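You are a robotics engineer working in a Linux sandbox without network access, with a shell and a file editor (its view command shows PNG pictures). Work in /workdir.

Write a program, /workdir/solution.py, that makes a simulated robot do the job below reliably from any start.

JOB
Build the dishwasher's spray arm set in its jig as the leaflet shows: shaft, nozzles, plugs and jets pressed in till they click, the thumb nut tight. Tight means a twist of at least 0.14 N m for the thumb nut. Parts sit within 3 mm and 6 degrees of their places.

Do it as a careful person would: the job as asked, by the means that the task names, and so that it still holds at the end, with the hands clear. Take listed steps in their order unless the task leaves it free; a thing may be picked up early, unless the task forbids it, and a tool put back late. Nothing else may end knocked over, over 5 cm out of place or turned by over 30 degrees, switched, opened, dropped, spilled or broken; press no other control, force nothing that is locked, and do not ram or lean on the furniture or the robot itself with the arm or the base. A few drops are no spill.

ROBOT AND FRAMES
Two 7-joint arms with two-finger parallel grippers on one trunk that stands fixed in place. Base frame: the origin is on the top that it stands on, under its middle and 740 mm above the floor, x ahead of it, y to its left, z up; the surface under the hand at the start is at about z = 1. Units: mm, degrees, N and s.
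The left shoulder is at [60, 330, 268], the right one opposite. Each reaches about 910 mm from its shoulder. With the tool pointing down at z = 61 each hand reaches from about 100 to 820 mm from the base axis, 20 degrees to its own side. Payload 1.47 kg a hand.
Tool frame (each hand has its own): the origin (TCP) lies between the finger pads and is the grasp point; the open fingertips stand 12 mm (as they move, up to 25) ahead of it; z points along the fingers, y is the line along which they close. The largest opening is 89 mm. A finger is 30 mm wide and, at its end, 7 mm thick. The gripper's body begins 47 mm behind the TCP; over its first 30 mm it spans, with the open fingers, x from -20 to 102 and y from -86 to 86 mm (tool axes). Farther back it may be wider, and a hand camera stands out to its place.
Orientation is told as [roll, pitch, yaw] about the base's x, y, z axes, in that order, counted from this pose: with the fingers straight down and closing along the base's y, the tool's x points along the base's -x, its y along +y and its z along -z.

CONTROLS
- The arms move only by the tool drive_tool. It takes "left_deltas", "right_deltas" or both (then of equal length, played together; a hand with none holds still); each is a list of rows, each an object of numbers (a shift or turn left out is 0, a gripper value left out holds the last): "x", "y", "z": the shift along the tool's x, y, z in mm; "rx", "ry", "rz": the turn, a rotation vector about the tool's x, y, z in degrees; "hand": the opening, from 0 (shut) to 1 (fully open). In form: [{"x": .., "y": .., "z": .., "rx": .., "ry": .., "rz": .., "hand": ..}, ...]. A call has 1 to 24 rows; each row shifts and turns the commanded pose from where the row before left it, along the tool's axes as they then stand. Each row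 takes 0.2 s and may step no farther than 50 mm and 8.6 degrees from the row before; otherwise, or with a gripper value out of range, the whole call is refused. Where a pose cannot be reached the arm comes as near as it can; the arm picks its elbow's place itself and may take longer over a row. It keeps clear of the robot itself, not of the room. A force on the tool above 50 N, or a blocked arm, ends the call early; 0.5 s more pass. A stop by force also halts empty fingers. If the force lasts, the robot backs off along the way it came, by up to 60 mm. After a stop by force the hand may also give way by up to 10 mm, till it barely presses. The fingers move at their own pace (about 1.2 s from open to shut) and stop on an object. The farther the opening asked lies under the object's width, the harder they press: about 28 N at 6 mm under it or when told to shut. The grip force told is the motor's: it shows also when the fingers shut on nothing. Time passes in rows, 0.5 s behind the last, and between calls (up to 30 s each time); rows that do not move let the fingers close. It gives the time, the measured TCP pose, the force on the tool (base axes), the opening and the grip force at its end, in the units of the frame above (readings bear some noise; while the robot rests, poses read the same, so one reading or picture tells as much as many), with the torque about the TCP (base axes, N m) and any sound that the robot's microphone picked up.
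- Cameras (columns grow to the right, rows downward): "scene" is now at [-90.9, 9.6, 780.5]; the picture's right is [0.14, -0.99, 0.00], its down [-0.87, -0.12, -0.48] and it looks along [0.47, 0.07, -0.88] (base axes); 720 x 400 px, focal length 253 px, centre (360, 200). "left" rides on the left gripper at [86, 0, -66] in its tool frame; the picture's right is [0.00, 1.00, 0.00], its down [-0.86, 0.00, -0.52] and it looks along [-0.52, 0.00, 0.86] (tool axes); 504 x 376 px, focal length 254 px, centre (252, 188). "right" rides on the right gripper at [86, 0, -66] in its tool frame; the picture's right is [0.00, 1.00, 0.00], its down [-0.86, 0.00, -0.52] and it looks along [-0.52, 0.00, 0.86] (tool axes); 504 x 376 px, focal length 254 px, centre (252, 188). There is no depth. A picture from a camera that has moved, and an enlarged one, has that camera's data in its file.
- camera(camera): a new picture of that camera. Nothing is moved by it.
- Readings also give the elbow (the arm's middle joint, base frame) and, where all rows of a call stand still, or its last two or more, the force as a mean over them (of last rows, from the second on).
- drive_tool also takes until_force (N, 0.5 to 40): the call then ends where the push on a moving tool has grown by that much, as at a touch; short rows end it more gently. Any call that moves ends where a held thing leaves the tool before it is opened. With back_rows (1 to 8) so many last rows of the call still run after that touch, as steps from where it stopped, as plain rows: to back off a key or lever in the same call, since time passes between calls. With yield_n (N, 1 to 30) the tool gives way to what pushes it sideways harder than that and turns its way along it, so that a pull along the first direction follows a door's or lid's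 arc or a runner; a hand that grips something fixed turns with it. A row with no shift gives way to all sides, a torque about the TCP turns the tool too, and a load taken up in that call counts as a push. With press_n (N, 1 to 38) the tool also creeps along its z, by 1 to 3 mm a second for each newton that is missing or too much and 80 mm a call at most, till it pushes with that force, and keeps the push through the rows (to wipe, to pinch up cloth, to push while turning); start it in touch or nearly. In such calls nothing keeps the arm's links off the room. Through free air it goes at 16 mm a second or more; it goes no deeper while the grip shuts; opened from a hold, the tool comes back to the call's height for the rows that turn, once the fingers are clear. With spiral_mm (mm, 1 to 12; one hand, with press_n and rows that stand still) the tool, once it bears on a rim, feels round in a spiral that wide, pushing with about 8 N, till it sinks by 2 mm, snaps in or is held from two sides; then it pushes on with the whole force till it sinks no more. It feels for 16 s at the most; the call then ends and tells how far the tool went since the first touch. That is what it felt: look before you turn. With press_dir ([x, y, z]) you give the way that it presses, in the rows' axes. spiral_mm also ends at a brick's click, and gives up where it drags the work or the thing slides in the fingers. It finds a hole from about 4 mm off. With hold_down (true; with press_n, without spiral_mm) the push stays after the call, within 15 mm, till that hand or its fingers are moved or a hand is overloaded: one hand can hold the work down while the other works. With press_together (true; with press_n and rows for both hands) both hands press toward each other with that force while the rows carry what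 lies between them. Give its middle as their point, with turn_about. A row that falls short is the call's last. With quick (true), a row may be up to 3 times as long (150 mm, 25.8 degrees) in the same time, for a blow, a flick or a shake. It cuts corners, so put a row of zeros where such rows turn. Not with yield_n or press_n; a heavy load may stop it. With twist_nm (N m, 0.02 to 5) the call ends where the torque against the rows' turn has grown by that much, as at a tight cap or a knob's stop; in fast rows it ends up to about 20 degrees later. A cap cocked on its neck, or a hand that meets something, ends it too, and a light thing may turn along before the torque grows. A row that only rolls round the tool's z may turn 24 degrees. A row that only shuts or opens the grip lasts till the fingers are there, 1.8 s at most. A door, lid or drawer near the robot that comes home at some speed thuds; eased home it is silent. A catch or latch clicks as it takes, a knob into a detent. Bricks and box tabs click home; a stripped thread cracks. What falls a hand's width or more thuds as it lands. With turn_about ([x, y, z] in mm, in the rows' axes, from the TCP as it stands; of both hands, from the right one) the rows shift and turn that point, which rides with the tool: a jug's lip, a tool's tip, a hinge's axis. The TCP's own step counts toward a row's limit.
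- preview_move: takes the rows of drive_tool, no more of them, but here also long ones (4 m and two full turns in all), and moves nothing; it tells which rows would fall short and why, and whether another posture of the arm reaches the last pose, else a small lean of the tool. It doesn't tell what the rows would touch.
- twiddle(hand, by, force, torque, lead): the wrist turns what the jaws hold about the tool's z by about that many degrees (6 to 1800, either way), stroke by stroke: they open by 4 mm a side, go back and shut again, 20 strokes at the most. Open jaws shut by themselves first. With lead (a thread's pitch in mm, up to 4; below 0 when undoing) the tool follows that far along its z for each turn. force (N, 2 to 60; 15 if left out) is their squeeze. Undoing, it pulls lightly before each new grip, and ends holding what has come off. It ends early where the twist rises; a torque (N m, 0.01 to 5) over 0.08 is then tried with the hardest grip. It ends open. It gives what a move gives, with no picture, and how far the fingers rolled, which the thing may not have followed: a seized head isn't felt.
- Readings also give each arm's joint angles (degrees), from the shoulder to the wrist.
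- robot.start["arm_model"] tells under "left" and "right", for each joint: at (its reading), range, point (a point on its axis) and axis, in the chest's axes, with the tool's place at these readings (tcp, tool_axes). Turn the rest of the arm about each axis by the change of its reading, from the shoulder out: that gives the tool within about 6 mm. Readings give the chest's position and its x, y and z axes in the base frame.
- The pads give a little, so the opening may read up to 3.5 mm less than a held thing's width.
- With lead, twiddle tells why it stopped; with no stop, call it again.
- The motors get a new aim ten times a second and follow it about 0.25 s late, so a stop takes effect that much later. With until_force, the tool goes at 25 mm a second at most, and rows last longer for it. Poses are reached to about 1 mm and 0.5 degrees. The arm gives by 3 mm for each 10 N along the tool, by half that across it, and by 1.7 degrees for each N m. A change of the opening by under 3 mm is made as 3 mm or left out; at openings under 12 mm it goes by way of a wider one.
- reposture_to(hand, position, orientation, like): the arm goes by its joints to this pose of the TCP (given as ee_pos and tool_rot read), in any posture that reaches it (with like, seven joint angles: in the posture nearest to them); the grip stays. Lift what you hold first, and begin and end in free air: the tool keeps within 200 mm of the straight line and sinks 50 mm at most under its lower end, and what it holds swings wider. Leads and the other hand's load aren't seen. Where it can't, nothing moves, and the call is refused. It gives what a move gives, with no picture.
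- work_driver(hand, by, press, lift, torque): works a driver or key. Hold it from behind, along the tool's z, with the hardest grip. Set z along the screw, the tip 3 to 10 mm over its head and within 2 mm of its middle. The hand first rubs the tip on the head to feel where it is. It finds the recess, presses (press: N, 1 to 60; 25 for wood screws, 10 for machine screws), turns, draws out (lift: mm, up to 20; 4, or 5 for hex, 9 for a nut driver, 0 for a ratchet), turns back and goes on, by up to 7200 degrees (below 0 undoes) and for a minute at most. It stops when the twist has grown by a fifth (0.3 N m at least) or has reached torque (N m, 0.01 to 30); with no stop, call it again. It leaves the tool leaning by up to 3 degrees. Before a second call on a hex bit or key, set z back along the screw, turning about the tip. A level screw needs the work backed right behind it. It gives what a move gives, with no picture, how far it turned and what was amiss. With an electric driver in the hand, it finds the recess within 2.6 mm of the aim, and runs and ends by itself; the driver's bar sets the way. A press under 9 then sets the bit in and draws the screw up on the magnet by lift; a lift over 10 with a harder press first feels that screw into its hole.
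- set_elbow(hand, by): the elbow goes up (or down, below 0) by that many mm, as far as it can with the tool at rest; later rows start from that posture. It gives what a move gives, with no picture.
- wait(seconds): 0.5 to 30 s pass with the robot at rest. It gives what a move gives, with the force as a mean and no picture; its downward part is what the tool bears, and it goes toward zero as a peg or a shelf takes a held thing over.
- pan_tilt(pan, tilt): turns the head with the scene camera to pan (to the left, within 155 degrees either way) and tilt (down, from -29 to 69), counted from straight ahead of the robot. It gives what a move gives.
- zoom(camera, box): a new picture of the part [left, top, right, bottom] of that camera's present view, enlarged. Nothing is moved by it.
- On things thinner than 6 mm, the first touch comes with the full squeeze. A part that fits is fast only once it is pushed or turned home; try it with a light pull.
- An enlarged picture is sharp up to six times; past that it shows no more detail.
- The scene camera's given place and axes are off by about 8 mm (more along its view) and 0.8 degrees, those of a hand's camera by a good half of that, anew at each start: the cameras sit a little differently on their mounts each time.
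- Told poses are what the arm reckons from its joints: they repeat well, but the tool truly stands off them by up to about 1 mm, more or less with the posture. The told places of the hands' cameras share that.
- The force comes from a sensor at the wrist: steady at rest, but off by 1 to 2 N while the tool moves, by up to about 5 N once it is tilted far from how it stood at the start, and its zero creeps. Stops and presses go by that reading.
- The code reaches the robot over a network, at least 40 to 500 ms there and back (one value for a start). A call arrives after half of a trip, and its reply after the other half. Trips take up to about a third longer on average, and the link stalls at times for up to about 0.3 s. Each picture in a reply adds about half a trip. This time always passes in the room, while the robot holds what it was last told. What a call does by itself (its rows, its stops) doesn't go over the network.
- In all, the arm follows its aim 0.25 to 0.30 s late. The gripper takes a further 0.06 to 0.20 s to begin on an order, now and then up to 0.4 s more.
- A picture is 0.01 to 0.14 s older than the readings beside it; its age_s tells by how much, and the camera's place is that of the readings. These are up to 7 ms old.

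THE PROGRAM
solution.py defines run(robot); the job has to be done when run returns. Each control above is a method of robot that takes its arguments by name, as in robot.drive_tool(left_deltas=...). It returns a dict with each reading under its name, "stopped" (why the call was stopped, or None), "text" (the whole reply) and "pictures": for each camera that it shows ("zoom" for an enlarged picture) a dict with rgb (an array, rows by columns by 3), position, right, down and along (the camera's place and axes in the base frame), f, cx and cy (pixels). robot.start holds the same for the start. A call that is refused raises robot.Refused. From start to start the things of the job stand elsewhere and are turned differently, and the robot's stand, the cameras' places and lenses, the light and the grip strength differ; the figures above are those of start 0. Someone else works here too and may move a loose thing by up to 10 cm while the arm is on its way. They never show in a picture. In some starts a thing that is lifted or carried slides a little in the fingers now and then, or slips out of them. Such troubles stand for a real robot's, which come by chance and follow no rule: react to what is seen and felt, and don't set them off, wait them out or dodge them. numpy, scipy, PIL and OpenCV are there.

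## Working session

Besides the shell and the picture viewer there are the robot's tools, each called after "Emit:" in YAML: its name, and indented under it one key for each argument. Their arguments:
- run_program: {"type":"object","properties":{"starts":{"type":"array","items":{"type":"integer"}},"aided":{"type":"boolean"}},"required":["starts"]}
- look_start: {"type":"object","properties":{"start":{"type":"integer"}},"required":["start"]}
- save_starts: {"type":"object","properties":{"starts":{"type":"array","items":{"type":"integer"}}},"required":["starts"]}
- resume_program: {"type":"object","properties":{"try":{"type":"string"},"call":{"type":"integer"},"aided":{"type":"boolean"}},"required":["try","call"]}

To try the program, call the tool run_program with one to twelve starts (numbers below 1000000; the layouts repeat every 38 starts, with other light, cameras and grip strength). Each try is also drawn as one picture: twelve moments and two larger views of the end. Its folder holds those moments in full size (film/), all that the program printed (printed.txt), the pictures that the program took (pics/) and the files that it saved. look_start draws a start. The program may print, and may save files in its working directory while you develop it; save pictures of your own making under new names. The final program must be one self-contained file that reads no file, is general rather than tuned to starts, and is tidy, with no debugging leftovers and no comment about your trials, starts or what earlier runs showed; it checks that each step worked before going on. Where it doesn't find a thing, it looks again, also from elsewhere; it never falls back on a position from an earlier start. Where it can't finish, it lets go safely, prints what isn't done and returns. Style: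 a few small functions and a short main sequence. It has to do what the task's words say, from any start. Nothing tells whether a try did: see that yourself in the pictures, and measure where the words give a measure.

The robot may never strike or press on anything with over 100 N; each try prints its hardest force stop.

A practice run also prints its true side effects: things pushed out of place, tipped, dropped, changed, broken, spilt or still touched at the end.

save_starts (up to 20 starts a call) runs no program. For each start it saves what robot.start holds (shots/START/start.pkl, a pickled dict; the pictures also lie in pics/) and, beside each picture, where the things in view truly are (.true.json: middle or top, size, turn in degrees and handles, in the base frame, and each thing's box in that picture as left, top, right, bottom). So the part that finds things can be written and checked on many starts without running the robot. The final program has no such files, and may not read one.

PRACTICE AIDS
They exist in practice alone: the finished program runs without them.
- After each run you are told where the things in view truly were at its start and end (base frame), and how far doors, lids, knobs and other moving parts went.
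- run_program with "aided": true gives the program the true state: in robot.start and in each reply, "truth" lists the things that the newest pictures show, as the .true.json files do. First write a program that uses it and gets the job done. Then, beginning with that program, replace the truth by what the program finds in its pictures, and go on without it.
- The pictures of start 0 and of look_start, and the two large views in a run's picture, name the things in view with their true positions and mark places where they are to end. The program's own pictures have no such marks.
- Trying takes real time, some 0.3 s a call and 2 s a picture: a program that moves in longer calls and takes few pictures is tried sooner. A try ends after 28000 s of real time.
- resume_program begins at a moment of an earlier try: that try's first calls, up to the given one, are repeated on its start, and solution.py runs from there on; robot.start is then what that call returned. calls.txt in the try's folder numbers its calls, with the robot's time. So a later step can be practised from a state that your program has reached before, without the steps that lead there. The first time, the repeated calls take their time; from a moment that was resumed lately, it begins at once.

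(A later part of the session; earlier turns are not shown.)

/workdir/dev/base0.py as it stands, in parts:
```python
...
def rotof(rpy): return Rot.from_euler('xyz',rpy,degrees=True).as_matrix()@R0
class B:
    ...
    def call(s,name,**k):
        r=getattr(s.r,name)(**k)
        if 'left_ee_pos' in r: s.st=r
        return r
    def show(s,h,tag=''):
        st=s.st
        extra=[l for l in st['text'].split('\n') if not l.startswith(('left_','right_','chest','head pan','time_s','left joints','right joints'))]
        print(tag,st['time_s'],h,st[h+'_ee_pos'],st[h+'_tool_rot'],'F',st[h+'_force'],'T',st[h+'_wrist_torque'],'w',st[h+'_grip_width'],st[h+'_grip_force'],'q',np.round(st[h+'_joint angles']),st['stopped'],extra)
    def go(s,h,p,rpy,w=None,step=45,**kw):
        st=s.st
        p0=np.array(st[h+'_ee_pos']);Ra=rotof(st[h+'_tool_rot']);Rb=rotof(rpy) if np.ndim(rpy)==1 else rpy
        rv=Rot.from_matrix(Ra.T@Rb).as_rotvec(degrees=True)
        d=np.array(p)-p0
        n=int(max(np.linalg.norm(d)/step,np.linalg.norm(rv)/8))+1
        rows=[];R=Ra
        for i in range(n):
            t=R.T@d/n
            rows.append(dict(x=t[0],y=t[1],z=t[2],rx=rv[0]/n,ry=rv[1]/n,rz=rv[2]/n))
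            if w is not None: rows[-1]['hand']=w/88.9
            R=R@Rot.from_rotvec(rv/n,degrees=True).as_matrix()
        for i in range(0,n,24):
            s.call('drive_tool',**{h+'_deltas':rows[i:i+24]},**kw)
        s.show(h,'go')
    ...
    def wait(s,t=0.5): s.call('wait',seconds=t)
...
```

View /tmp/m.png

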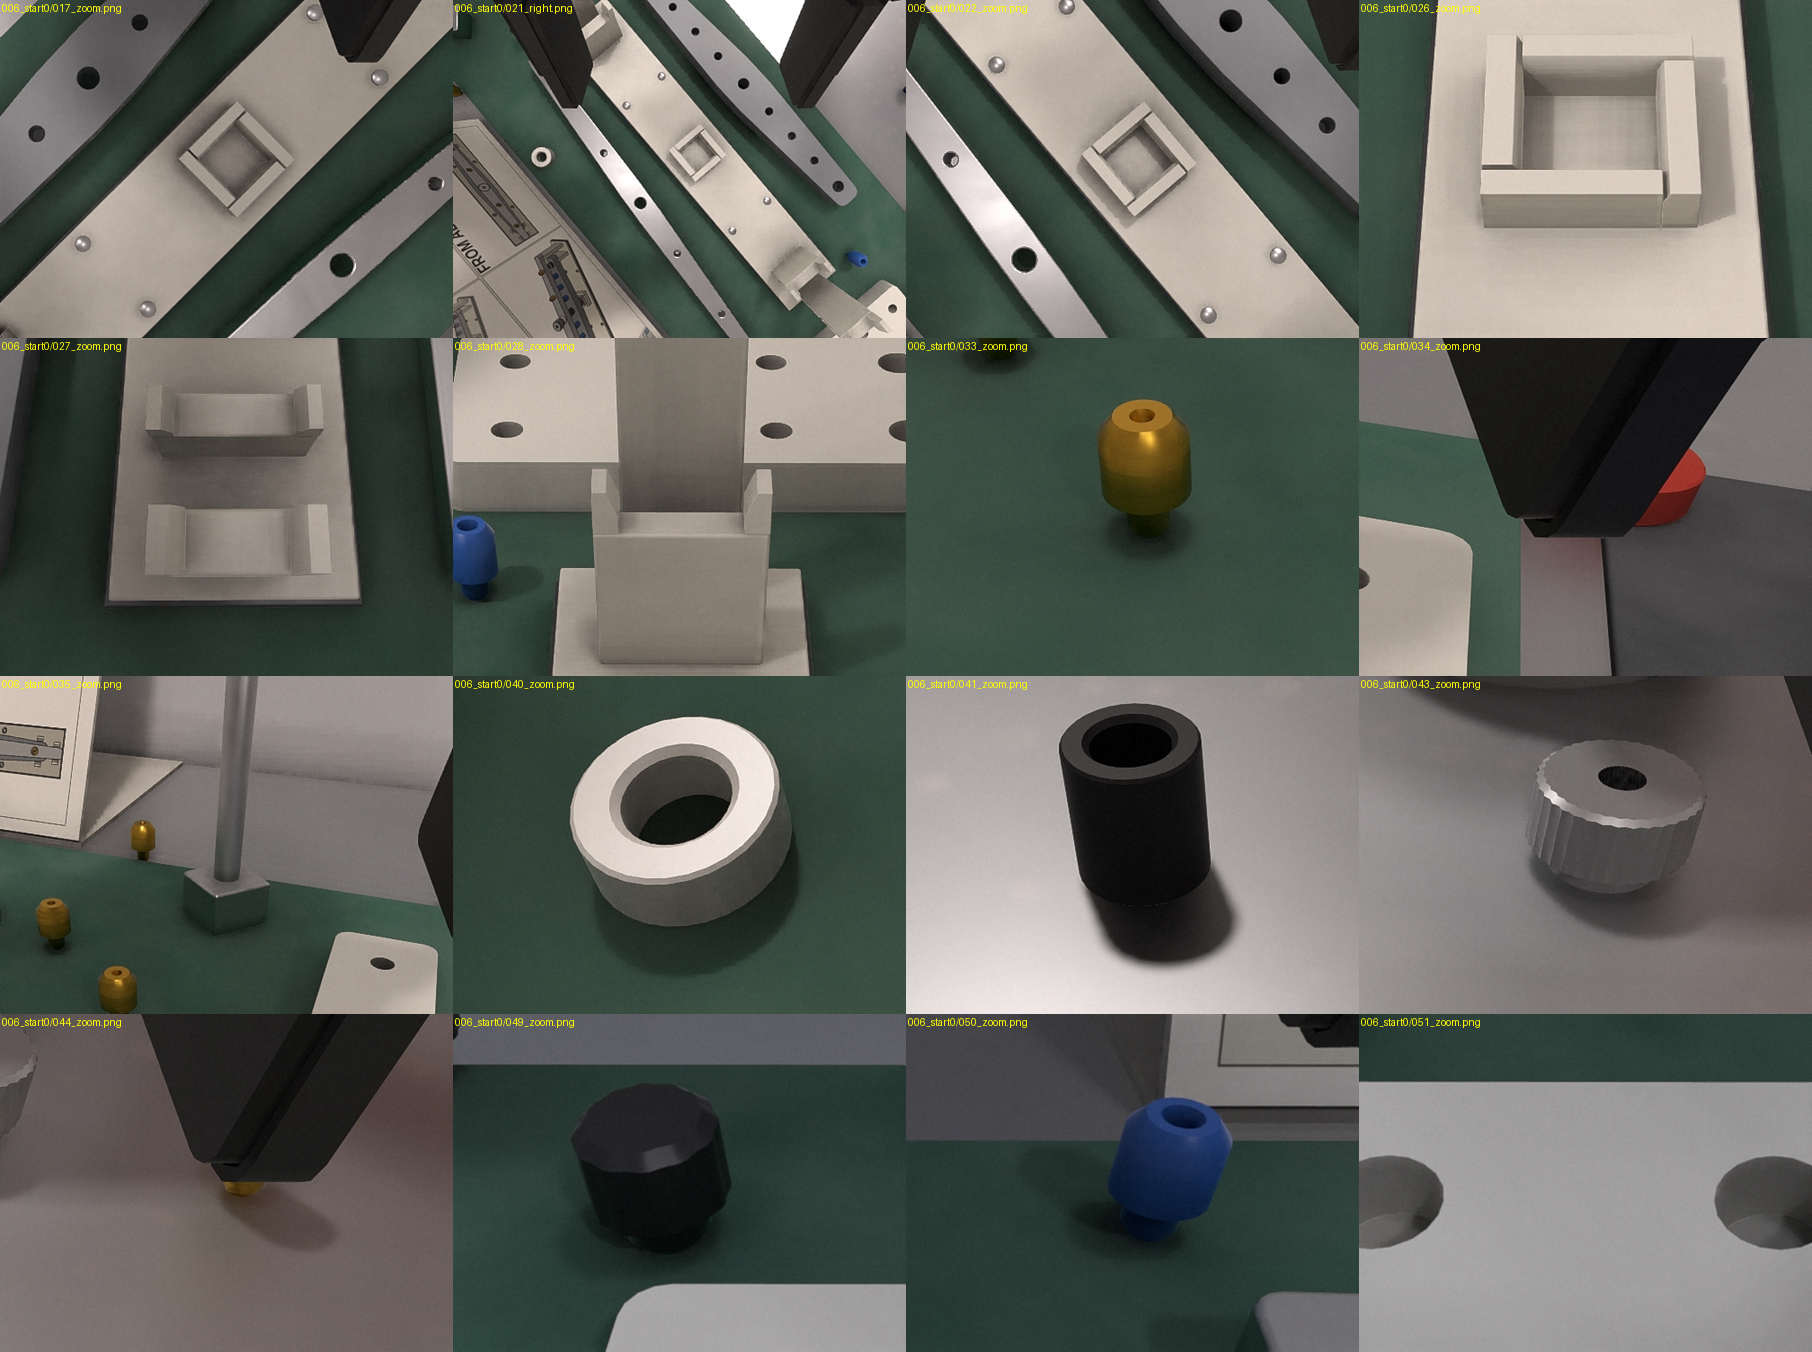

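```bash
cd /workdir; python3 - <<'E'
import json,pickle,collections
import numpy as np
np.set_printoptions(suppress=True,linewidth=200)
for s in range(38):
    t=json.load(open(f'/workdir/shots/{s}/pics/000_scene.true.json'))['things']
    for x in t:
        c=np.array(x['centre'][:2]);dl=np.linalg.norm(c-[60,330]);dr=np.linalg.norm(c-[60,-330])
        if min(dl,dr)<215 and max(dl,dr)>560 or min(dl,dr)>620 or np.linalg.norm(c)<125: print(s,x['name'],x['centre'],x['tilt'],round(dl),round(dr))
for s in range(38):
    t=json.load(open(f'/workdir/shots/{s}/pics/000_scene.true.json'))['things']
    o=[(x['name'],x['centre'],x['yaw']) for x in t if x['name'] in('leaflet','spray arm jig','jet holder','nozzle holder','cross divider')]
    if o: print(s,o)
E
```

```text
1 wash arm [215.0, 260.0, 12.0] 0 170 610
2 bearing bush [622.0, 51.0, 5.0] 0 627 679
2 wash nozzle [134.0, 492.0, 11.0] 0 178 825
2 wash nozzle [225.0, 431.0, 13.0] 0 193 779
3 seal ring [204.0, -248.0, 5.0] 5 596 166
3 spacer sleeve [272.0, -333.0, 14.0] 0 696 212
3 flush plug [224.0, 206.0, 13.0] 0 206 561
4 arm shaft [655.0, -154.0, 62.0] 0 767 620
5 leaflet [648.0, 41.0, 133.0] 0 655 695
6 rinse jet [254.0, -389.0, 13.0] 0 745 203
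7 wash nozzle [197.0, 262.0, 11.0] 0 153 608
7 rinse jet [206.0, -299.0, 11.0] 0 646 149
8 wash nozzle [196.0, 331.0, 11.0] 0 136 675
8 wash nozzle [128.0, 244.0, 11.0] 0 110 578
9 wash nozzle [132.0, 249.0, 13.0] 0 108 583
9 wash nozzle [219.0, 446.0, 13.0] 0 197 792
10 spacer sleeve [168.0, -424.0, 12.0] 0 762 143
10 leaflet [650.0, -83.0, 133.0] 0 720 640
11 flush plug [186.0, 262.0, 11.0] 0 143 605
13 arm shaft [229.0, -231.0, 64.0] 0 586 196
13 flush plug [201.0, 281.0, 13.0] 0 149 627
13 wash nozzle [148.0, 333.0, 11.0] 0 88 669
16 arm shaft [189.0, -475.0, 62.0] 0 815 194
16 thumb nut [176.0, -384.0, 9.0] 0 723 128
16 leaflet [641.0, -77.0, 133.0] 0 709 634
18 bearing bush [148.0, -236.0, 5.0] 0 573 129
18 flush plug [172.0, 393.0, 11.0] 180 129 732
19 seal ring [633.0, -33.0, 4.0] 0 678 645
19 spacer sleeve [153.0, 230.0, 12.0] 0 137 568
19 wash arm [267.0, 330.0, 12.0] 0 207 692
19 rinse jet [635.0, 21.0, 11.0] 0 653 674
20 spacer sleeve [674.0, -417.0, 12.0] 0 967 620
20 arm shaft [243.0, -383.0, 64.0] 0 736 191
21 spacer sleeve [245.0, -358.0, 14.0] 0 712 187
21 wash nozzle [165.0, 314.0, 11.0] 0 106 653
21 wash nozzle [90.0, -84.0, 11.0] 0 415 248
21 wash nozzle [249.0, 283.0, 13.0] 0 195 641
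22 leaflet [644.0, -78.0, 133.0] 0 712 636
23 rinse jet [261.0, -345.0, 13.0] 0 704 202
24 flush plug [252.0, 288.0, 13.0] 0 197 647
24 leaflet [646.0, 30.0, 133.0] 0 658 688
25 spacer sleeve [119.0, -31.0, 12.0] 0 366 305
26 seal ring [241.0, -363.0, 6.0] 0 716 184
27 flush plug [126.0, 243.0, 11.0] 0 109 577
27 wash nozzle [206.0, 221.0, 11.0] 0 182 570
28 leaflet [650.0, -54.0, 133.0] 0 704 651
29 bearing bush [192.0, -291.0, 7.0] 0 635 138
29 wash nozzle [213.0, 217.0, 13.0] 0 190 568
29 wash nozzle [115.0, 236.0, 11.0] 0 109 569
30 seal ring [223.0, -248.0, 6.0] 0 601 182
30 wash nozzle [240.0, 411.0, 11.0] 0 197 763
31 arm shaft [188.0, -229.0, 62.0] 0 573 163
31 rinse jet [260.0, -338.0, 13.0] 0 697 200
32 seal ring [622.0, -43.0, 4.0] 0 675 631
32 bearing bush [203.0, 285.0, 6.0] 6 150 631
32 wash nozzle [150.0, 409.0, 11.0] 0 120 744
33 bearing bush [81.0, 70.0, 5.0] 0 261 401
33 wash arm [171.0, 443.0, 10.0] 0 158 781
33 wash nozzle [265.0, 384.0, 13.0] 0 212 743
34 arm shaft [185.0, -288.0, 62.0] 0 631 132
34 leaflet [646.0, -66.0, 133.0] 0 707 643
35 bearing bush [157.0, 303.0, 5.0] 0 101 640
35 wash arm [261.0, 330.0, 12.0] 0 201 690
35 wash nozzle [143.0, 425.0, 11.0] 0 126 760
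36 wash arm [203.0, 379.0, 12.0] 4 151 723
36 wash nozzle [524.0, 811.0, 13.0] 0 668 1232
37 leaflet [646.0, 30.0, 133.0] 0 658 688
4 [('nozzle holder', [379.0, 450.0, 10.0], -90.0), ('leaflet', [646.0, 130.0, 133.0], -90.0)]
5 [('spray arm jig', [369.0, 30.0, 55.0], -90.0), ('leaflet', [648.0, 41.0, 133.0], -92.0)]
10 [('spray arm jig', [370.0, -70.0, 55.0], -90.0), ('leaflet', [650.0, -83.0, 133.0], -89.0), ('nozzle holder', [379.0, 250.0, 10.0], -90.0), ('jet holder', [380.0, -462.0, 10.0], -90.0)]
11 [('nozzle holder', [392.0, 417.0, 10.0], -88.0)]
16 [('leaflet', [641.0, -77.0, 133.0], -89.0), ('spray arm jig', [370.0, -70.0, 55.0], -90.0)]
22 [('jet holder', [379.0, -462.0, 10.0], -90.0), ('spray arm jig', [370.0, -70.0, 55.0], -90.0), ('leaflet', [644.0, -78.0, 133.0], -91.0), ('nozzle holder', [379.0, 250.0, 10.0], -90.0), ('cross divider', [499.0, -667.0, 30.0], -90.0)]
24 [('spray arm jig', [369.0, 30.0, 55.0], -90.0), ('leaflet', [646.0, 30.0, 133.0], -90.0)]
28 [('leaflet', [650.0, -54.0, 133.0], -90.0), ('spray arm jig', [370.0, -70.0, 55.0], -90.0), ('nozzle holder', [379.0, 250.0, 10.0], -90.0), ('jet holder', [380.0, -462.0, 10.0], -90.0)]
31 [('nozzle holder', [379.0, 400.0, 10.0], -90.0), ('spray arm jig', [369.0, 80.0, 55.0], -90.0)]
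34 [('jet holder', [380.0, -462.0, 10.0], -90.0), ('spray arm jig', [370.0, -70.0, 55.0], -90.0), ('nozzle holder', [379.0, 250.0, 10.0], -90.0), ('leaflet', [646.0, -66.0, 133.0], -91.0)]
37 [('leaflet', [646.0, 30.0, 133.0], -90.0), ('spray arm jig', [369.0, 30.0, 55.0], -90.0), ('jet holder', [380.0, -362.0, 10.0], -90.0), ('nozzle holder', [379.0, 350.0, 10.0], -90.0)]
```

```bash
cd /workdir; cat > dev/kin0.py <<'E'
class Kin:
    def __init__(s,st,h):
        m=st['arm_model'][h]; A=np.array(st['chest axes']).T; c=np.array(st['chest position'])
        s.at=np.radians(m['at']); s.lo,s.hi=np.radians(m['range']).T
        s.pt=np.array(m['point'])@A.T+c; ax=np.array(m['axis'])@A.T; s.ax=ax/np.linalg.norm(ax,axis=1)[:,None]
        s.tcp=A@m['tcp']+c; s.R=A@np.array(m['tool_axes']).T
        s.K=np.array([np.cross(np.eye(3),a) for a in s.ax])
    def fk(s,q):
        q=np.atleast_2d(q);n=len(q);R=np.tile(np.eye(3),(n,1,1));t=np.zeros((n,3));P=[];W=[]
        for j in range(7):
            p=R@s.pt[j]+t;P.append(p);W.append(R@s.ax[j])
            a=(q[:,j]-s.at[j])[:,None,None];K=s.K[j]
            R=R@(np.eye(3)+np.sin(a)*K+(1-np.cos(a))*(K@K));t=p-R@s.pt[j]
        return R@s.tcp+t,R@s.R,np.stack(P,1),np.stack(W,1)
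    def ik(s,p,Rt,q,it=40):
        q=np.array(np.atleast_2d(q))
        for i in range(it):
            x,R,P,W=s.fk(q)
            e=np.hstack([(p-x)/300,Rot.from_matrix(Rt@R.transpose(0,2,1)).as_rotvec()])
            J=np.concatenate([np.cross(W,x[:,None]-P)/300,W],2)
            dq=(J@np.linalg.solve(J.transpose(0,2,1)@J+1e-3*np.eye(6),e[...,None]))[...,0]
            dq*=np.minimum(1,.4/(np.abs(dq).max(1,keepdims=True)+1e-9))
            q=np.clip(q+dq,s.lo+.03,s.hi-.03)
        return q,np.linalg.norm(e,axis=1)<1e-3
E
cat dev/base0.py dev/kin0.py > /tmp/t.py; cat >> /tmp/t.py <<'E'
for s in (0,1,2,7):
  st=pickle.load(open(f'/workdir/shots/{s}/start.pkl','rb'))
  for h in ('left','right'):
    k=Kin(st,h); x,R,P,W=k.fk(np.zeros(7)); print(h,x,R.ravel(),P.ravel(),W.ravel(),st['arm_model'][h]['range'] if s==0 else '')
st=pickle.load(open(f'/workdir/shots/0/start.pkl','rb'))
k=Kin(st,'right')
for p in pickle.load(open('/workdir/runs/006_start0/pics.pkl','rb'))[::2]:
    x,R,P,W=k.fk(np.radians(p['st']['right_joint angles'])); print(x-p['st']['right_ee_pos'])
    h=p['cam'];R=rotof(p['st'][h+'_tool_rot']);print('   ',h,R.T@(p['position']-p['st'][h+'_ee_pos']),(R.T@p['along'])*100,(R.T@p['right'])*100)
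k=Kin(st,'left');rng=np.random.default_rng(0)
for P in ([143,425,35],[134,492,35]):
  for yaw in range(0,360,45):
    q,ok=k.ik(np.array(P),rotof([0,0,yaw]),rng.uniform(k.lo,k.hi,(100,7)))
    el=k.fk(q)[2][:,3]; ok&=el[:,2]>200
    print(P,yaw,ok.sum(),np.degrees(q[ok][np.argsort(-el[ok,2])][:2]).round().ravel())
E
python3 /tmp/t.py
```

```text
left [[ -41.19  329.97 1150.35]] [-1.  0. -0. -0. -1.  0. -0.  0.  1.] [  59.87  330.02  267.9    59.87  330.02  267.9    59.86  330.03  560.88  112.34  330.02  560.96   34.8   329.98  903.51   34.8   329.98  903.51  -41.17  329.97 1000.55] [ 0.  0. -1. -0.  1.  0.  0. -0. -1. -0.  1.  0.  0. -0. -1. -0.  1. -0.  0. -0. -1.] [[-175.0, 175.0], [-116.0, 118.0], [-175.0, 175.0], [-3.0, 181.0], [-175.0, 175.0], [-95.0, 178.0], [-175.0, 175.0]]
right [[ -40.94 -330.01 1150.19]] [-1.  0. -0. -0. -1.  0. -0.  0.  1.] [  60.13 -329.98  267.9    60.13 -329.98  267.9    60.13 -330.02  560.92  112.67 -329.92  560.97   35.14 -329.89  903.4    35.14 -329.89  903.4   -40.92 -330.02 1000.39] [ 0.  0.  1. -0.  1.  0. -0.  0.  1. -0.  1. -0. -0.  0.  1. -0.  1. -0. -0.  0.  1.] [[-175.0, 175.0], [-116.0, 118.0], [-175.0, 175.0], [-3.0, 181.0], [-175.0, 175.0], [-95.0, 178.0], [-175.0, 175.0]]
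left [[ -40.9   329.64 1150.43]] [-1.  0.  0. -0. -1. -0.  0. -0.  1.] [  59.87  329.82  268.     59.87  329.82  268.     59.89  329.87  560.99  112.42  329.84  561.05   34.99  329.84  903.6    34.99  329.84  903.6   -40.96  329.72 1000.62] [ 0.  0. -1. -0.  1.  0. -0.  0. -1. -0.  1.  0. -0.  0. -1. -0.  1.  0. -0.  0. -1.] 
right [[ -40.79 -330.16 1150.33]] [-1.  0.  0. -0. -1.  0.  0.  0.  1.] [  60.13 -330.18  268.     60.13 -330.18  268.     60.16 -330.2   561.08  112.65 -330.16  561.01   35.19 -330.14  903.52   35.19 -330.14  903.52  -40.79 -330.22 1000.53] [ 0.  0.  1. -0.  1.  0.  0. -0.  1. -0.  1. -0.  0.  0.  1. -0.  1.  0.  0.  0.  1.] 
left [[ -41.27  330.04 1150.49]] [-1.  0.  0. -0. -1.  0.  0.  0.  1.] [  59.77  329.92  268.2    59.77  329.92  268.2    59.74  329.95  561.21  112.24  329.95  561.21   34.74  329.95  903.75   34.74  329.95  903.75  -41.27  329.96 1000.69] [ 0.  0. -1. -0.  1.  0.  0. -0. -1. -0.  1. -0.  0. -0. -1. -0.  1. -0. -0. -0. -1.] 
right [[ -41.12 -330.1  1150.54]] [-1.  0. -0. -0. -1. -0. -0. -0.  1.] [  60.03 -330.08  268.2    60.03 -330.08  268.2    59.96 -330.1   561.2   112.51 -330.07  561.23   34.98 -330.11  903.69   34.98 -330.11  903.69  -41.08 -330.12 1000.74] [ 0.  0.  1. -0.  1.  0. -0.  0.  1. -0.  1.  0. -0. -0.  1. -0.  1.  0. -0. -0.  1.] 
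left [[ -41.03  329.9  1150.44]] [-1.  0. -0. -0. -1.  0. -0.  0.  1.] [  59.97  329.92  268.     59.97  329.92  268.     59.97  329.89  561.06  112.45  329.95  561.07   34.94  329.92  903.58   34.94  329.92  903.58  -41.08  329.87 1000.64] [ 0.  0. -1. -0.  1.  0.  0. -0. -1. -0.  1. -0.  0.  0. -1. -0.  1. -0.  0. -0. -1.] 
right [[ -40.88 -330.16 1150.31]] [-1.  0. -0. -0. -1.  0. -0.  0.  1.] [  60.23 -330.08  268.     60.23 -330.08  268.     60.23 -330.05  561.05  112.72 -330.02  561.02   35.12 -330.07  903.51   35.12 -330.07  903.51  -40.88 -330.14 1000.51] [ 0.  0.  1. -0.  1.  0. -0. -0.  1. -0.  1.  0. -0. -0.  1. -0.  1.  0. -0.  0.  1.] 
[[-0.06  0.09 -0.01]]
    right [ 86.72   0.05 -66.45] [-51.63   0.11  85.64] [ -0.04 100.    -0.15]
[[-0.52  0.11 -0.42]]
    right [ 86.26   0.43 -66.25] [-51.81   0.03  85.52] [  0.04 100.    -0.01]
[[0.08 0.34 0.24]]
    right [ 86.9    0.17 -66.23] [-51.72   0.08  85.58] [  0.11 100.    -0.03]
[[0.07 0.39 0.45]]
    right [ 86.25   0.2  -66.35] [-51.85  -0.1   85.51] [ -0.01 100.     0.11]
[[-0.21  0.14 -0.14]]
    right [ 86.88  -0.1  -66.45] [-51.67   0.15  85.62] [  0.09 100.    -0.12]
[[-0.21  0.14 -0.14]]
    right [ 86.88  -0.1  -66.45] [-51.67   0.15  85.62] [  0.1  100.    -0.12]
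[[0.01 0.22 0.2 ]]
    right [ 86.95  -0.47 -66.23] [-51.63   0.07  85.65] [  0.06 100.01  -0.04]
[[ 0.2   0.08 -0.23]]
    right [ 86.45  -0.05 -66.09] [-51.85  -0.03  85.52] [ -0.01 100.     0.03]
[[ 0.2   0.08 -0.23]]
    right [ 86.45  -0.05 -66.09] [-51.84  -0.03  85.52] [ -0.01 100.     0.03]
[[ 0.05 -0.24 -0.31]]
    left [ 86.04   0.9  -67.  ] [-51.58  -0.04  85.68] [  0.07 100.     0.1 ]
[[ 0.05 -0.24 -0.31]]
    left [ 86.04   0.9  -67.  ] [-51.58  -0.04  85.68] [  0.07 100.     0.11]
[143, 425, 35] 0 2 [  17.  -22.  -47.  171.  145.  -28.    4.   48.   36. -122.  175. -127.  -38. -125.]
[143, 425, 35] 45 10 [ -23.  -12.  -20.  168.  169.  -24.   12.  -76.  -12.   21.  168. -169.  -24.  -20.]
[143, 425, 35] 90 10 [ -30.  -12.  -15.  168.  173.  -24.   52.   94.   13. -152.  168. -164.  -24.   18.]
[143, 425, 35] 135 7 [  80.   16. -142.  170. -156.  -26.   50. -102.  -17.   40.  170. -155.  -26.   48.]
[143, 425, 35] 180 7 [-26. -12. -18. 168. 171. -24. 145. -16. -13. -25. 168. 166. -24. 152.]
[143, 425, 35] 225 8 [ -31.  -12.  -14.  168.  173.  -24. -173.  -31.  -12.  -14.  168.  173.  -24. -173.]
[143, 425, 35] 270 6 [ -76.  -12.   21.  168. -169.  -24. -156.   82.   16. -143.  169. -157.  -25. -173.]
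[143, 425, 35] 315 9 [ -73.  -12.   19.  168. -170.  -24. -108.  173.   14.  148.  169.  162.  -25.  -66.]
[134, 492, 35] 0 14 [173.   4. 124. 158. 173. -24. -56.  -5.  -4. -57. 158. 173. -24. -56.]
[134, 492, 35] 45 8 [-171.    6.  111.  158.  166.  -25.   -1.   21.   29. -105.  165. -127.  -36.  -88.]
[134, 492, 35] 90 9 [-151.  -14.   73.  160. -150.  -27.  -15.   11.   90.  -94.  170.  -94.  -90.  -70.]
[134, 492, 35] 135 10 [ 173.    4.  124.  158.  173.  -24.   79. -157.  -25.   74.  164. -132.  -34.    8.]
[134, 492, 35] 180 8 [  29.   14. -107.  160. -149.  -27.   73.   20.   32. -105.  165. -124.  -38.   44.]
[134, 492, 35] 225 2 [-166.  -60.   80.  169. -106.  -62.   71.   11.   88.  -95.  170.  -95.  -89.   65.]
[134, 492, 35] 270 17 [  33.   11. -107.  159. -156.  -26.  173.   33.   11. -107.  159. -156.  -26.  173.]
[134, 492, 35] 315 13 [ 173.    4.  124.  158.  173.  -24. -101.   25.  -23.  -74.  163.  135.  -32.  -52.]
```

```bash
cd /workdir; cat dev/base0.py dev/kin0.py > solution.py; cat >> solution.py <<'E'
def run(robot):
    b=B(robot); t0=time.time()
    K={h:Kin(robot.start,h) for h in('left','right')}
    def rep(h,p,rpy,seed):
        q,ok=K[h].ik(np.array(p),rotof(rpy),np.radians(seed)); print('want',np.degrees(q).round(),ok); t=time.time()
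        b.rep(h,p,rpy,like=np.degrees(q[0]).tolist()); print('   real',time.time()-t)
    rep('right',[350,-300,200],[0,0,180],[0,0,0,120,0,60,0])
    for i in range(6):
        t=time.time();b.wait();b.show('right','wait %.2f'%(time.time()-t))
    b.go('right',[350,-300,100],[0,0,180])
    for i in range(4): b.wait();b.show('right','wait')
    b.go('right',[350,-300,200],[0,0,180])
    rep('right',[350,-300,200],[0,0,180],[60,-30,-60,120,-20,60,0])
    b.go('right',[350,-300,100],[0,0,180])
    b.go('right',[350,-300,200],[0,0,180])
    for i in range(3):
        b.call('drive_tool',right_deltas=[{'x':0.5}]);b.show('right','.5')
    rep('left',[143,425,160],[0,0,135],[-48,-12,0,168,170,-24,50])
    rep('left',[200,490,120],[0,0,135],[-48,-12,0,168,170,-24,50])
    print(robot.preview_move(left_deltas=[{'z':40},{'y':40},{'y':46},{'z':40}]))
    b.go('left',[143,425,60],[0,0,135])
    robot.camera(camera='scene')
    b.go('left',[143,425,35],[0,0,135])
    b.go('left',[200,490,120],[0,0,135])
    rep('left',[400,400,250],[0,0,180],[0,0,0,120,0,60,0])
    rep('left',[400,760,250],[0,0,180],[0,0,0,120,0,60,0])
    rep('left',[620,200,130],[0,0,180],[0,0,0,120,0,60,0])
    rep('left',[370,335,90],[0,0,180],[0,0,0,120,0,60,0])
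    rep('left',[350,-290,200],[0,0,180],[0,0,0,120,0,60,0])
    rep('left',[400,600,30],[0,0,180],[0,0,0,120,0,60,0])
    print(time.time()-t0)
E
```

```text
(no output)
```

Emit:
run_program:
  starts: [0]
  aided: true

```text
start 0: the program ran to its end; ended at 52 s after 32 calls; force stops 3, the hardest at 55 N; side effects: none; picture: runs/007_start0/film.png
truly, at the start (base frame, mm): seal ring middle [529.0, -311.0, 6.0], turned 58.0 degrees; bearing bush middle [518.0, 10.0, 7.0], turned 95.0 degrees; bearing bush middle [251.0, -132.0, 7.0], turned 85.0 degrees; spacer sleeve middle [159.0, -113.0, 12.0], turned -77.0 degrees; wash arm middle [274.0, 103.0, 12.0], turned -88.0 degrees; rinse arm middle [461.0, 132.0, 10.0], turned -94.0 degrees; arm shaft middle [494.0, -186.0, 64.0], turned 48.0 degrees; flush plug middle [498.0, 498.0, 13.0], turned -82.0 degrees; flush plug middle [541.0, 553.0, 13.0], turned 170.0 degrees; wash nozzle middle [303.0, 355.0, 13.0], turned -81.0 degrees; wash nozzle middle [518.0, 351.0, 13.0], turned 98.0 degrees; wash nozzle middle [305.0, 521.0, 13.0], turned -53.0 degrees; wash nozzle middle [603.0, 411.0, 11.0], turned 142.0 degrees; rinse jet middle [440.0, -124.0, 13.0], turned 57.0 degrees; rinse jet middle [399.0, -172.0, 13.0], turned -16.0 degrees; rinse jet middle [548.0, -122.0, 11.0], turned 82.0 degrees
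truly, at the end (base frame, mm): seal ring middle [529.0, -311.0, 6.0], turned 58.0 degrees; bearing bush middle [518.0, 10.0, 7.0], turned 95.0 degrees; bearing bush middle [251.0, -132.0, 7.0], turned 85.0 degrees; spacer sleeve middle [159.0, -113.0, 12.0], turned -77.0 degrees; wash arm middle [274.0, 103.0, 12.0], turned -88.0 degrees; rinse arm middle [461.0, 132.0, 10.0], turned -94.0 degrees; arm shaft middle [494.0, -186.0, 64.0], turned 48.0 degrees; flush plug middle [498.0, 498.0, 13.0], turned -82.0 degrees; flush plug middle [541.0, 553.0, 13.0], turned 170.0 degrees; wash nozzle middle [303.0, 355.0, 13.0], turned -81.0 degrees; wash nozzle middle [518.0, 351.0, 13.0], turned 98.0 degrees; wash nozzle middle [305.0, 521.0, 13.0], turned -53.0 degrees; wash nozzle middle [603.0, 411.0, 11.0], turned 142.0 degrees; rinse jet middle [440.0, -124.0, 13.0], turned 57.0 degrees; rinse jet middle [399.0, -172.0, 13.0], turned -16.0 degrees; rinse jet middle [648.0, -574.0, 7.0], turned 94.0 degrees
.  -9.]] [ True]
rep 43.8 left [400.1, 399.8, 250.0] [0.1, -0.2, 179.7] F [-0.3, 0.2, -0.4] T [-0.03, -0.04, 0.01] w 88.8 0.0 q [ -5. -25.  -6. 137.  -2.  68. -10.] None []
   real 3.027559757232666
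want [[-25.  16. -30.  95.   9.  71. -58.]] [ True]
rep 45.7 left [434.0, 652.1, 257.1] [2.9, 1.0, -179.5] F [-0.4, -4.5, -0.7] T [0.23, -0.07, 0.05] w 88.5 0.0 q [-16.   5. -27. 107.   5.  70. -44.] stopped (left hand): the force on the tool passed its limit at 50 N (the readings are from after the stop); the commanded pose is now the measured one ['stops so far: 1, the hardest at 50 N', 'stopped (left hand): the force on the tool passed its limit at 50 N (the readings are from after the stop); the commanded pose is now the measured one']
   real 1.844574213027954
want [[ 8. 26.  6. 99. -3. 55. 15.]] [ True]
rep 47.9 left [622.6, 313.9, 158.7] [-1.0, -0.5, -179.3] F [0.2, 2.2, 0.0] T [-0.25, 0.02, 0.01] w 88.8 0.1 q [  3.  22.  -1. 100.  -1.  59.   3.] stopped (left hand): the force on the tool passed its limit at 50 N (the readings are from after the stop); the commanded pose is now the measured one ['stops so far: 2, the hardest at 50 N', 'stopped (left hand): the force on the tool passed its limit at 50 N (the readings are from after the stop); the commanded pose is now the measured one']
   real 1.5803768634796143
want [[ -0. -17.  -0. 160.  -0.  37.  -1.]] [ True]
rep 50.1 left [369.7, 334.6, 89.8] [0.1, 0.2, 179.9] F [0.2, 0.0, 0.3] T [0.0, 0.04, 0.01] w 88.8 0.1 q [  1. -17.  -2. 160.  -1.  37.  -0.] None ['stops so far: 2, the hardest at 50 N']
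   real 1.8544588088989258
want [[ 52.  53.  30.  47. -24.  85.  74.]] [ True]
REFUSED it found no way there; nothing moved
rep 50.1 left [369.7, 334.6, 89.8] [0.1, 0.2, 179.9] F [0.2, 0.0, 0.3] T [0.0, 0.04, 0.01] w 88.8 0.1 q [  1. -17.  -2. 160.  -1.  37.  -0.] None ['stops so far: 2, the hardest at 50 N']
   real 0.8154535293579102
want [[-20.  15. -18. 136.  10.  29. -45.]] [ True]
rep 52.1 left [405.1, 396.3, 79.8] [2.7, 0.1, 178.1] F [0.2, 0.0, -0.4] T [-0.01, 0.02, 0.0] w 88.8 0.0 q [ -2.  -6. -10. 152.   3.  35. -16.] stopped (left hand): the force on the tool passed its limit at 55 N (the readings are from after the stop); the commanded pose is now the measured one ['stops so far: 3, the hardest at 55 N', 'stopped (left hand): the force on the tool passed its limit at 55 N (the readings are from after the stop); the commanded pose is now the measured one']
   real 1.0187008380889893
42.184483766555786
```

```bash
cd /workdir; d=$(ls -d runs/*|tail -1);  head -32 $d/printed.txt
```

```text
want [[  3. -35.   3. 153.   2.  62.   4.]] [ True]
rep 3.8 right [350.3, -300.0, 200.1] [-0.2, -0.2, -179.9] F [0.1, 0.1, 0.3] T [-0.01, 0.02, 0.0] w 88.8 0.1 q [  2. -34.   3. 152.   2.  62.   4.] None []
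   real 2.5621371269226074
wait 0.76 5.2 right [350.2, -300.0, 199.9] [-0.2, -0.2, -179.8] F [0.2, 0.1, 0.2] T [-0.01, 0.02, 0.0] w 88.8 0.1 q [  2. -34.   3. 152.   2.  62.   4.] None []
wait 1.29 6.5 right [350.2, -300.0, 199.9] [-0.2, -0.2, -179.8] F [0.2, -0.1, 0.2] T [0.01, 0.03, 0.0] w 88.8 0.1 q [  2. -34.   3. 152.   2.  62.   4.] None []
wait 0.67 7.9 right [350.2, -300.0, 199.9] [-0.2, -0.2, -179.8] F [0.1, 0.0, 0.1] T [0.0, 0.02, 0.0] w 88.8 0.1 q [  2. -34.   3. 152.   2.  62.   4.] None []
wait 0.85 9.2 right [350.2, -300.0, 199.9] [-0.2, -0.2, -179.8] F [0.2, 0.0, 0.2] T [0.0, 0.04, 0.0] w 88.8 0.1 q [  2. -34.   3. 152.   2.  62.   4.] None []
wait 1.09 10.6 right [350.2, -300.0, 199.9] [-0.2, -0.2, -179.8] F [-0.1, 0.0, 0.1] T [0.0, -0.01, 0.0] w 88.8 0.1 q [  2. -34.   3. 152.   2.  62.   4.] None []
wait 1.40 11.9 right [350.2, -300.0, 199.9] [-0.2, -0.2, -179.8] F [0.2, 0.0, 0.2] T [0.01, 0.03, 0.0] w 88.8 0.1 q [  2. -34.   3. 152.   2.  62.   4.] None []
go 13.6 right [350.0, -300.0, 100.1] [0.3, 0.1, 179.7] F [-0.2, -0.5, 0.4] T [0.07, -0.03, 0.0] w 88.8 0.1 q [  2. -23.   4. 163.   2.  40.   5.] None []
wait 15.0 right [350.2, -300.0, 100.2] [0.3, 0.1, 179.7] F [-0.2, -0.1, 0.1] T [0.01, -0.03, 0.0] w 88.8 0.1 q [  2. -23.   4. 163.   2.  40.   5.] None []
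wait 16.3 right [350.2, -300.0, 100.2] [0.3, 0.1, 179.7] F [-0.1, -0.1, 0.3] T [0.01, -0.01, 0.0] w 88.8 0.1 q [  2. -23.   4. 163.   2.  40.   5.] None []
wait 17.6 right [350.2, -300.0, 100.2] [0.3, 0.1, 179.7] F [-0.3, -0.2, 0.2] T [0.02, -0.04, 0.0] w 88.8 0.0 q [  2. -23.   4. 163.   2.  40.   5.] None []
wait 19.0 right [350.2, -300.0, 100.2] [0.3, 0.1, 179.7] F [-0.1, 0.0, 0.3] T [0.0, -0.02, 0.0] w 88.8 0.1 q [  2. -23.   4. 163.   2.  40.   5.] None []
go 20.5 right [349.3, -300.3, 199.6] [-0.1, 0.0, -179.8] F [0.1, 0.3, -0.1] T [-0.05, 0.02, -0.01] w 88.8 0.1 q [  2. -35.   3. 153.   2.  62.   4.] None []
want [[ 42. -41. -32. 152. -23.  67.  26.]] [ True]
rep 22.3 right [350.2, -300.3, 200.1] [0.0, -0.2, -179.9] F [-0.2, 0.0, 0.1] T [0.01, -0.02, 0.0] w 88.8 0.1 q [ 40. -40. -30. 152. -21.  66.  24.] None []
   real 1.4345574378967285
go 23.9 right [350.0, -300.0, 99.7] [0.1, -0.1, -179.9] F [-0.1, 0.0, 0.1] T [0.0, -0.02, 0.0] w 88.8 0.0 q [ 41. -28. -38. 162. -25.  44.  24.] None []
go 25.4 right [349.5, -299.9, 199.7] [0.0, 0.5, 179.6] F [-0.8, 0.5, -0.2] T [-0.08, -0.1, -0.01] w 88.8 0.0 q [ 40. -41. -30. 152. -21.  66.  25.] None []
.5 26.5 right [349.6, -299.6, 200.1] [0.0, 0.4, 179.6] F [-0.1, -0.1, 0.0] T [0.02, -0.03, -0.01] w 88.8 0.2 q [ 40. -40. -30. 152. -21.  66.  25.] None []
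.5 27.6 right [350.8, -299.5, 199.9] [0.0, 0.3, 179.6] F [-0.2, -0.1, 0.0] T [0.01, -0.04, -0.01] w 88.8 0.1 q [ 40. -40. -30. 152. -21.  66.  25.] None []
.5 28.7 right [350.8, -299.5, 199.9] [0.0, 0.4, 179.6] F [-0.2, -0.1, -0.2] T [0.01, -0.04, -0.01] w 88.8 0.0 q [ 40. -40. -30. 152. -21.  66.  25.] None []
want [[-33. -35.  -9. 160. 173. -56.  98.]] [False]
REFUSED it found no way there; nothing moved
rep 28.7 left [371.1, 276.5, 339.2] [0.0, 0.0, 0.0] F [0.1, 0.1, 0.1] T [-0.01, 0.02, 0.0] w 88.8 0.0 q [  64.  -43.  -36.  126.  -24.   91. -144.] None []
   real 0.3310699462890625
want [[-31. -11. -16. 148. 173. -43.  92.]] [False]
rep 34.8 left [199.9, 490.0, 120.0] [0.1, -0.2, 134.9] F [0.0, 0.2, 0.1] T [-0.04, 0.0, 0.01] w 88.8 0.1 q [-26. -11. -20. 148. 174. -43.  94.] None []
   real 5.203827857971191
{'stopped': None, 'text': "left hand would fall short: row 3 (row 3: the arm would meet the robot's body; short by 32.0 mm and 0.0 degrees; no clear posture reaches the last pose from here)", 'left hand would fall short': "row 3 (row 3: the arm would meet the robot's body; short by 32.0 mm and 0.0 degrees; no clear posture reaches the last pose from here)", 'truth': [{'name': 'seal ring', 'centre': [529.0, -311.0, 6.0], 'size': [29.0, 28.0, 8.0], 'yaw': 58.0, 'tilt': 0, 'foot_top_z': [2.0, 10.0]}, {'name': 'bearing bush', 'centre': [518.0, 10.0, 7.0], 'size': [24.0, 23.0, 10.0], 'yaw': 95.0, 'tilt': 0, 'foot_top_z': [2.0, 12.0]}, {'name': 'bearing bush', 'centre': [251.0, -132.0, 7.0], 'size': [24.0, 23.0, 10.0], 'yaw': 85.0, 'tilt': 0, 'foot_top_z': [2.0, 12.0]}, {'name': 'spacer sleeve', 'centre': [159.0, -113.0, 12.0], 'size': [22.0, 21.0, 24.0], 'yaw': -77.0, 'tilt': 0, 'foot_top_z': [0.0, 24.0]}, {'name': 'wash arm', 'centre': [274.0, 103.0, 12.0], 'size': [380.0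, 50.0, 20.0], 'yaw': -88.0, 'tilt': 0, 'foot_top_z': [2.0, 22.0]}, {'name': 'rinse arm', 'centre': [461.0, 132.0, 10.0], 'size': [440.0, 29.0, 16.0], 'yaw': -94.0, 'tilt': 0, 'foot_top_z': [2.0, 18.0]}, {'name': 'arm shaft', 'centre': [494.0, -186.0, 64.0], 'size': [30.0, 30.0, 123.0], 'yaw': 48.0, 'tilt': 0, 'foot_top_z': [2.0, 125.0]}, {'name': 'flush plug', 'centre': [498.0, 498.0, 13.0], 'size': [21.0, 21.0, 22.0], 'yaw': -82.0, 'tilt': 0, 'foot_top_z': [2.0, 24.0]}, {'name': 'flush plug', 'centre': [541.0, 553.0, 13.0], 'size': [21.0, 21.0, 22.0], 'yaw': 170.0, 'tilt': 0, 'foot_top_z': [2.0, 24.0]}, {'name': 'wash nozzle', 'centre': [303.0, 355.0, 13.0], 'size': [16.0, 16.0, 22.0], 'yaw': -81.0, 'tilt': 0, 'foot_top_z': [2.0, 24.0]}, {'name': 'wash nozzle', 'centre': [518.0, 351.0, 13.0], 'size': [16.0, 16.0, 22.0], 'yaw': 98.0, 'tilt': 0, 'foot_top_z': [2.0, 24.0]}, {'name': 'wash nozzle', 'centre': [305.0, 521.0, 13.0], 'size': [16.0, 16.0, 22.0], 'yaw': -53.0, 'tilt': 0, 'foot_top_z': [2.0, 24.0]}, {'name': 'wash nozzle', 'centre': [603.0, 411.0, 11.0], 'size': [16.0, 16.0, 22.0], 'yaw': 142.0, 'tilt': 0, 'foot_top_z': [0.0, 22.0]}, {'name': 'rinse jet', 'centre': [440.0, -124.0, 13.0], 'size': [14.0, 14.0, 21.0], 'yaw': 57.0, 'tilt': 0, 'foot_top_z': [2.0, 23.0]}, {'name': 'rinse jet', 'centre': [399.0, -172.0, 13.0], 'size': [14.0, 14.0, 21.0], 'yaw': -16.0, 'tilt': 0, 'foot_top_z': [2.0, 23.0]}, {'name': 'rinse jet', 'centre': [548.0, -122.0, 11.0], 'size': [14.0, 14.0, 21.0], 'yaw': 82.0, 'tilt': 0, 'foot_top_z': [0.0, 21.0]}], 'pictures': {}}
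go 36.4 left [164.4, 449.1, 82.4] [-0.2, 0.1, 134.9] F [-0.1, 0.2, 0.4] T [-0.03, 0.0, 0.02] w 88.8 0.2 q [-27. -16. -17. 160. 172. -35.  98.] None ["left hand out of reach, approached as far as the arm can: row 2 (row 2: the arm would meet the robot's body; short by 4.0 mm and 0.0 degrees)"]
```

```bash
cd /workdir; sed -n 33,40p runs/007_start0/printed.txt | cut -c1-400; python3 - <<'E'
import json,pickle,collections
for s in range(38):
    t=json.load(open(f'/workdir/shots/{s}/pics/000_scene.true.json'))['things']
    c=collections.Counter(x['name'].split()[-1] for x in t)
    print(s,len(t),dict(c),[(x['name'],x['tilt']) for x in t if x['tilt']>20])
E
```

```text
go 38.0 left [164.5, 449.0, 82.6] [-0.1, 0.1, 134.8] F [0.0, 0.4, 0.5] T [-0.06, 0.0, 0.01] w 88.8 0.1 q [-27. -16. -17. 160. 172. -36.  98.] None ["left hand out of reach, approached as far as the arm can: row 1 (row 1: the arm would meet the robot's body; short by 29.0 mm and 0.0 degrees)"]
go 39.3 left [199.6, 490.6, 119.7] [0.0, 0.1, 135.3] F [0.0, 0.7, -0.3] T [-0.09, -0.01, 0.01] w 88.8 0.0 q [-26. -11. -20. 148. 174. -43.  94.] None []
want [[ -6. -25.  -5. 137.  -2.  68.  -9.]] [ True]
rep 43.8 left [400.1, 399.8, 250.0] [0.1, -0.2, 179.7] F [-0.3, 0.2, -0.4] T [-0.03, -0.04, 0.01] w 88.8 0.0 q [ -5. -25.  -6. 137.  -2.  68. -10.] None []
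   real 3.027559757232666
want [[-25.  16. -30.  95.   9.  71. -58.]] [ True]
rep 45.7 left [434.0, 652.1, 257.1] [2.9, 1.0, -179.5] F [-0.4, -4.5, -0.7] T [0.23, -0.07, 0.05] w 88.5 0.0 q [-16.   5. -27. 107.   5.  70. -44.] stopped (left hand): the force on the tool passed its limit at 50 N (the readings are from after the stop); the commanded pose is now the measured one ['stops so far: 1, the hardest at 50 N', 'stopped (left hand): the force on the tool passed its limit
   real 1.844574213027954
0 16 {'ring': 1, 'bush': 2, 'sleeve': 1, 'arm': 2, 'shaft': 1, 'plug': 2, 'nozzle': 4, 'jet': 3} []
1 16 {'ring': 1, 'bush': 2, 'sleeve': 1, 'arm': 2, 'shaft': 1, 'plug': 2, 'nozzle': 3, 'jet': 4} [('wash nozzle', 129)]
2 16 {'ring': 1, 'bush': 2, 'sleeve': 1, 'arm': 2, 'shaft': 1, 'plug': 2, 'nozzle': 6, 'jet': 1} [('flush plug', 180), ('wash nozzle', 90), ('rinse jet', 90)]
3 16 {'ring': 1, 'bush': 2, 'sleeve': 1, 'arm': 2, 'shaft': 1, 'plug': 2, 'nozzle': 6, 'jet': 1} [('wash nozzle', 90)]
4 16 {'ring': 1, 'bush': 1, 'sleeve': 1, 'arm': 2, 'shaft': 1, 'plug': 2, 'nozzle': 4, 'jet': 1, 'nut': 1, 'holder': 1, 'leaflet': 1} []
5 16 {'ring': 1, 'bush': 1, 'arm': 2, 'shaft': 1, 'plug': 2, 'nozzle': 3, 'jet': 3, 'nut': 1, 'jig': 1, 'leaflet': 1} [('wash nozzle', 180)]
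6 16 {'ring': 1, 'bush': 2, 'sleeve': 1, 'arm': 2, 'shaft': 1, 'plug': 2, 'nozzle': 6, 'jet': 1} []
7 16 {'ring': 1, 'bush': 2, 'sleeve': 1, 'arm': 2, 'shaft': 1, 'plug': 2, 'nozzle': 6, 'jet': 1} [('wash nozzle', 90)]
8 16 {'ring': 1, 'bush': 2, 'sleeve': 1, 'arm': 2, 'shaft': 1, 'plug': 2, 'nozzle': 6, 'jet': 1} [('flush plug', 90)]
9 16 {'ring': 1, 'bush': 1, 'sleeve': 1, 'arm': 2, 'shaft': 1, 'plug': 2, 'nozzle': 4, 'jet': 4} [('rinse jet', 90)]
10 15 {'bush': 1, 'sleeve': 1, 'arm': 2, 'shaft': 1, 'plug': 1, 'nozzle': 3, 'jet': 1, 'nut': 1, 'jig': 1, 'leaflet': 1, 'holder': 2} []
11 16 {'ring': 1, 'bush': 2, 'sleeve': 1, 'arm': 2, 'shaft': 1, 'plug': 1, 'nozzle': 5, 'jet': 1, 'nut': 1, 'holder': 1} []
12 16 {'ring': 1, 'bush': 2, 'sleeve': 1, 'arm': 2, 'shaft': 1, 'plug': 2, 'nozzle': 4, 'jet': 2, 'nut': 1} []
13 16 {'ring': 1, 'bush': 2, 'sleeve': 1, 'arm': 2, 'shaft': 1, 'plug': 2, 'nozzle': 6, 'jet': 1} [('wash nozzle', 90)]
14 16 {'ring': 1, 'bush': 2, 'sleeve': 1, 'arm': 2, 'shaft': 1, 'plug': 2, 'nozzle': 6, 'jet': 1} []
15 16 {'ring': 1, 'bush': 1, 'sleeve': 1, 'arm': 2, 'shaft': 1, 'plug': 2, 'nozzle': 5, 'jet': 3} [('flush plug', 180), ('wash nozzle', 90)]
16 16 {'ring': 1, 'bush': 2, 'arm': 1, 'shaft': 1, 'plug': 1, 'nozzle': 4, 'jet': 3, 'nut': 1, 'leaflet': 1, 'jig': 1} []
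17 16 {'ring': 1, 'bush': 2, 'sleeve': 1, 'arm': 2, 'shaft': 1, 'plug': 2, 'nozzle': 5, 'jet': 2} []
18 16 {'ring': 1, 'bush': 2, 'sleeve': 1, 'arm': 2, 'shaft': 1, 'plug': 1, 'nozzle': 5, 'jet': 2, 'nut': 1} [('flush plug', 180)]
19 16 {'ring': 1, 'bush': 1, 'sleeve': 1, 'arm': 2, 'shaft': 1, 'plug': 2, 'nozzle': 3, 'jet': 4, 'nut': 1} []
20 16 {'ring': 1, 'bush': 2, 'sleeve': 1, 'arm': 2, 'shaft': 1, 'nozzle': 6, 'jet': 3} []
21 16 {'ring': 1, 'bush': 2, 'sleeve': 1, 'arm': 2, 'shaft': 1, 'plug': 2, 'nozzle': 4, 'jet': 3} []
22 16 {'sleeve': 1, 'arm': 2, 'shaft': 1, 'plug': 1, 'nozzle': 2, 'jet': 3, 'nut': 1, 'holder': 2, 'jig': 1, 'leaflet': 1, 'divider': 1} []
23 16 {'ring': 1, 'bush': 1, 'sleeve': 1, 'arm': 2, 'shaft': 1, 'plug': 2, 'nozzle': 4, 'jet': 4} []
24 16 {'ring': 1, 'bush': 2, 'sleeve': 1, 'arm': 2, 'shaft': 1, 'plug': 2, 'nozzle': 1, 'jet': 3, 'nut': 1, 'jig': 1, 'leaflet': 1} [('rinse jet', 67)]
25 16 {'ring': 1, 'bush': 2, 'sleeve': 1, 'arm': 2, 'shaft': 1, 'plug': 2, 'nozzle': 2, 'jet': 4, 'nut': 1} []
26 16 {'ring': 1, 'bush': 2, 'sleeve': 1, 'arm': 2, 'shaft': 1, 'plug': 2, 'nozzle': 5, 'jet': 2} []
27 16 {'ring': 1, 'bush': 2, 'sleeve': 1, 'arm': 2, 'shaft': 1, 'plug': 2, 'nozzle': 6, 'jet': 1} [('flush plug', 180)]
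28 15 {'bush': 2, 'sleeve': 1, 'arm': 2, 'shaft': 1, 'plug': 1, 'nozzle': 1, 'jet': 3, 'leaflet': 1, 'jig': 1, 'holder': 2} []
29 16 {'ring': 1, 'bush': 2, 'sleeve': 1, 'arm': 2, 'shaft': 1, 'plug': 1, 'nozzle': 5, 'jet': 3} []
30 16 {'ring': 1, 'bush': 2, 'sleeve': 1, 'arm': 2, 'shaft': 1, 'plug': 2, 'nozzle': 5, 'jet': 2} []
31 16 {'ring': 1, 'bush': 2, 'sleeve': 1, 'arm': 2, 'shaft': 1, 'plug': 2, 'nozzle': 2, 'jet': 2, 'nut': 1, 'holder': 1, 'jig': 1} []
32 16 {'ring': 1, 'bush': 2, 'sleeve': 1, 'arm': 2, 'shaft': 1, 'plug': 2, 'nozzle': 5, 'jet': 2} []
33 16 {'ring': 1, 'bush': 2, 'sleeve': 1, 'arm': 2, 'shaft': 1, 'plug': 2, 'nozzle': 5, 'jet': 2} []
34 16 {'ring': 1, 'bush': 2, 'arm': 2, 'shaft': 1, 'plug': 2, 'nozzle': 2, 'jet': 1, 'nut': 1, 'holder': 2, 'jig': 1, 'leaflet': 1} []
35 16 {'ring': 1, 'bush': 2, 'sleeve': 1, 'arm': 2, 'shaft': 1, 'plug': 2, 'nozzle': 6, 'jet': 1} []
36 16 {'ring': 1, 'bush': 2, 'sleeve': 1, 'arm': 2, 'shaft': 1, 'plug': 2, 'nozzle': 6, 'jet': 1} []
37 16 {'ring': 1, 'bush': 1, 'sleeve': 1, 'arm': 2, 'shaft': 1, 'plug': 1, 'nozzle': 3, 'jet': 2, 'leaflet': 1, 'jig': 1, 'holder': 2} []
```

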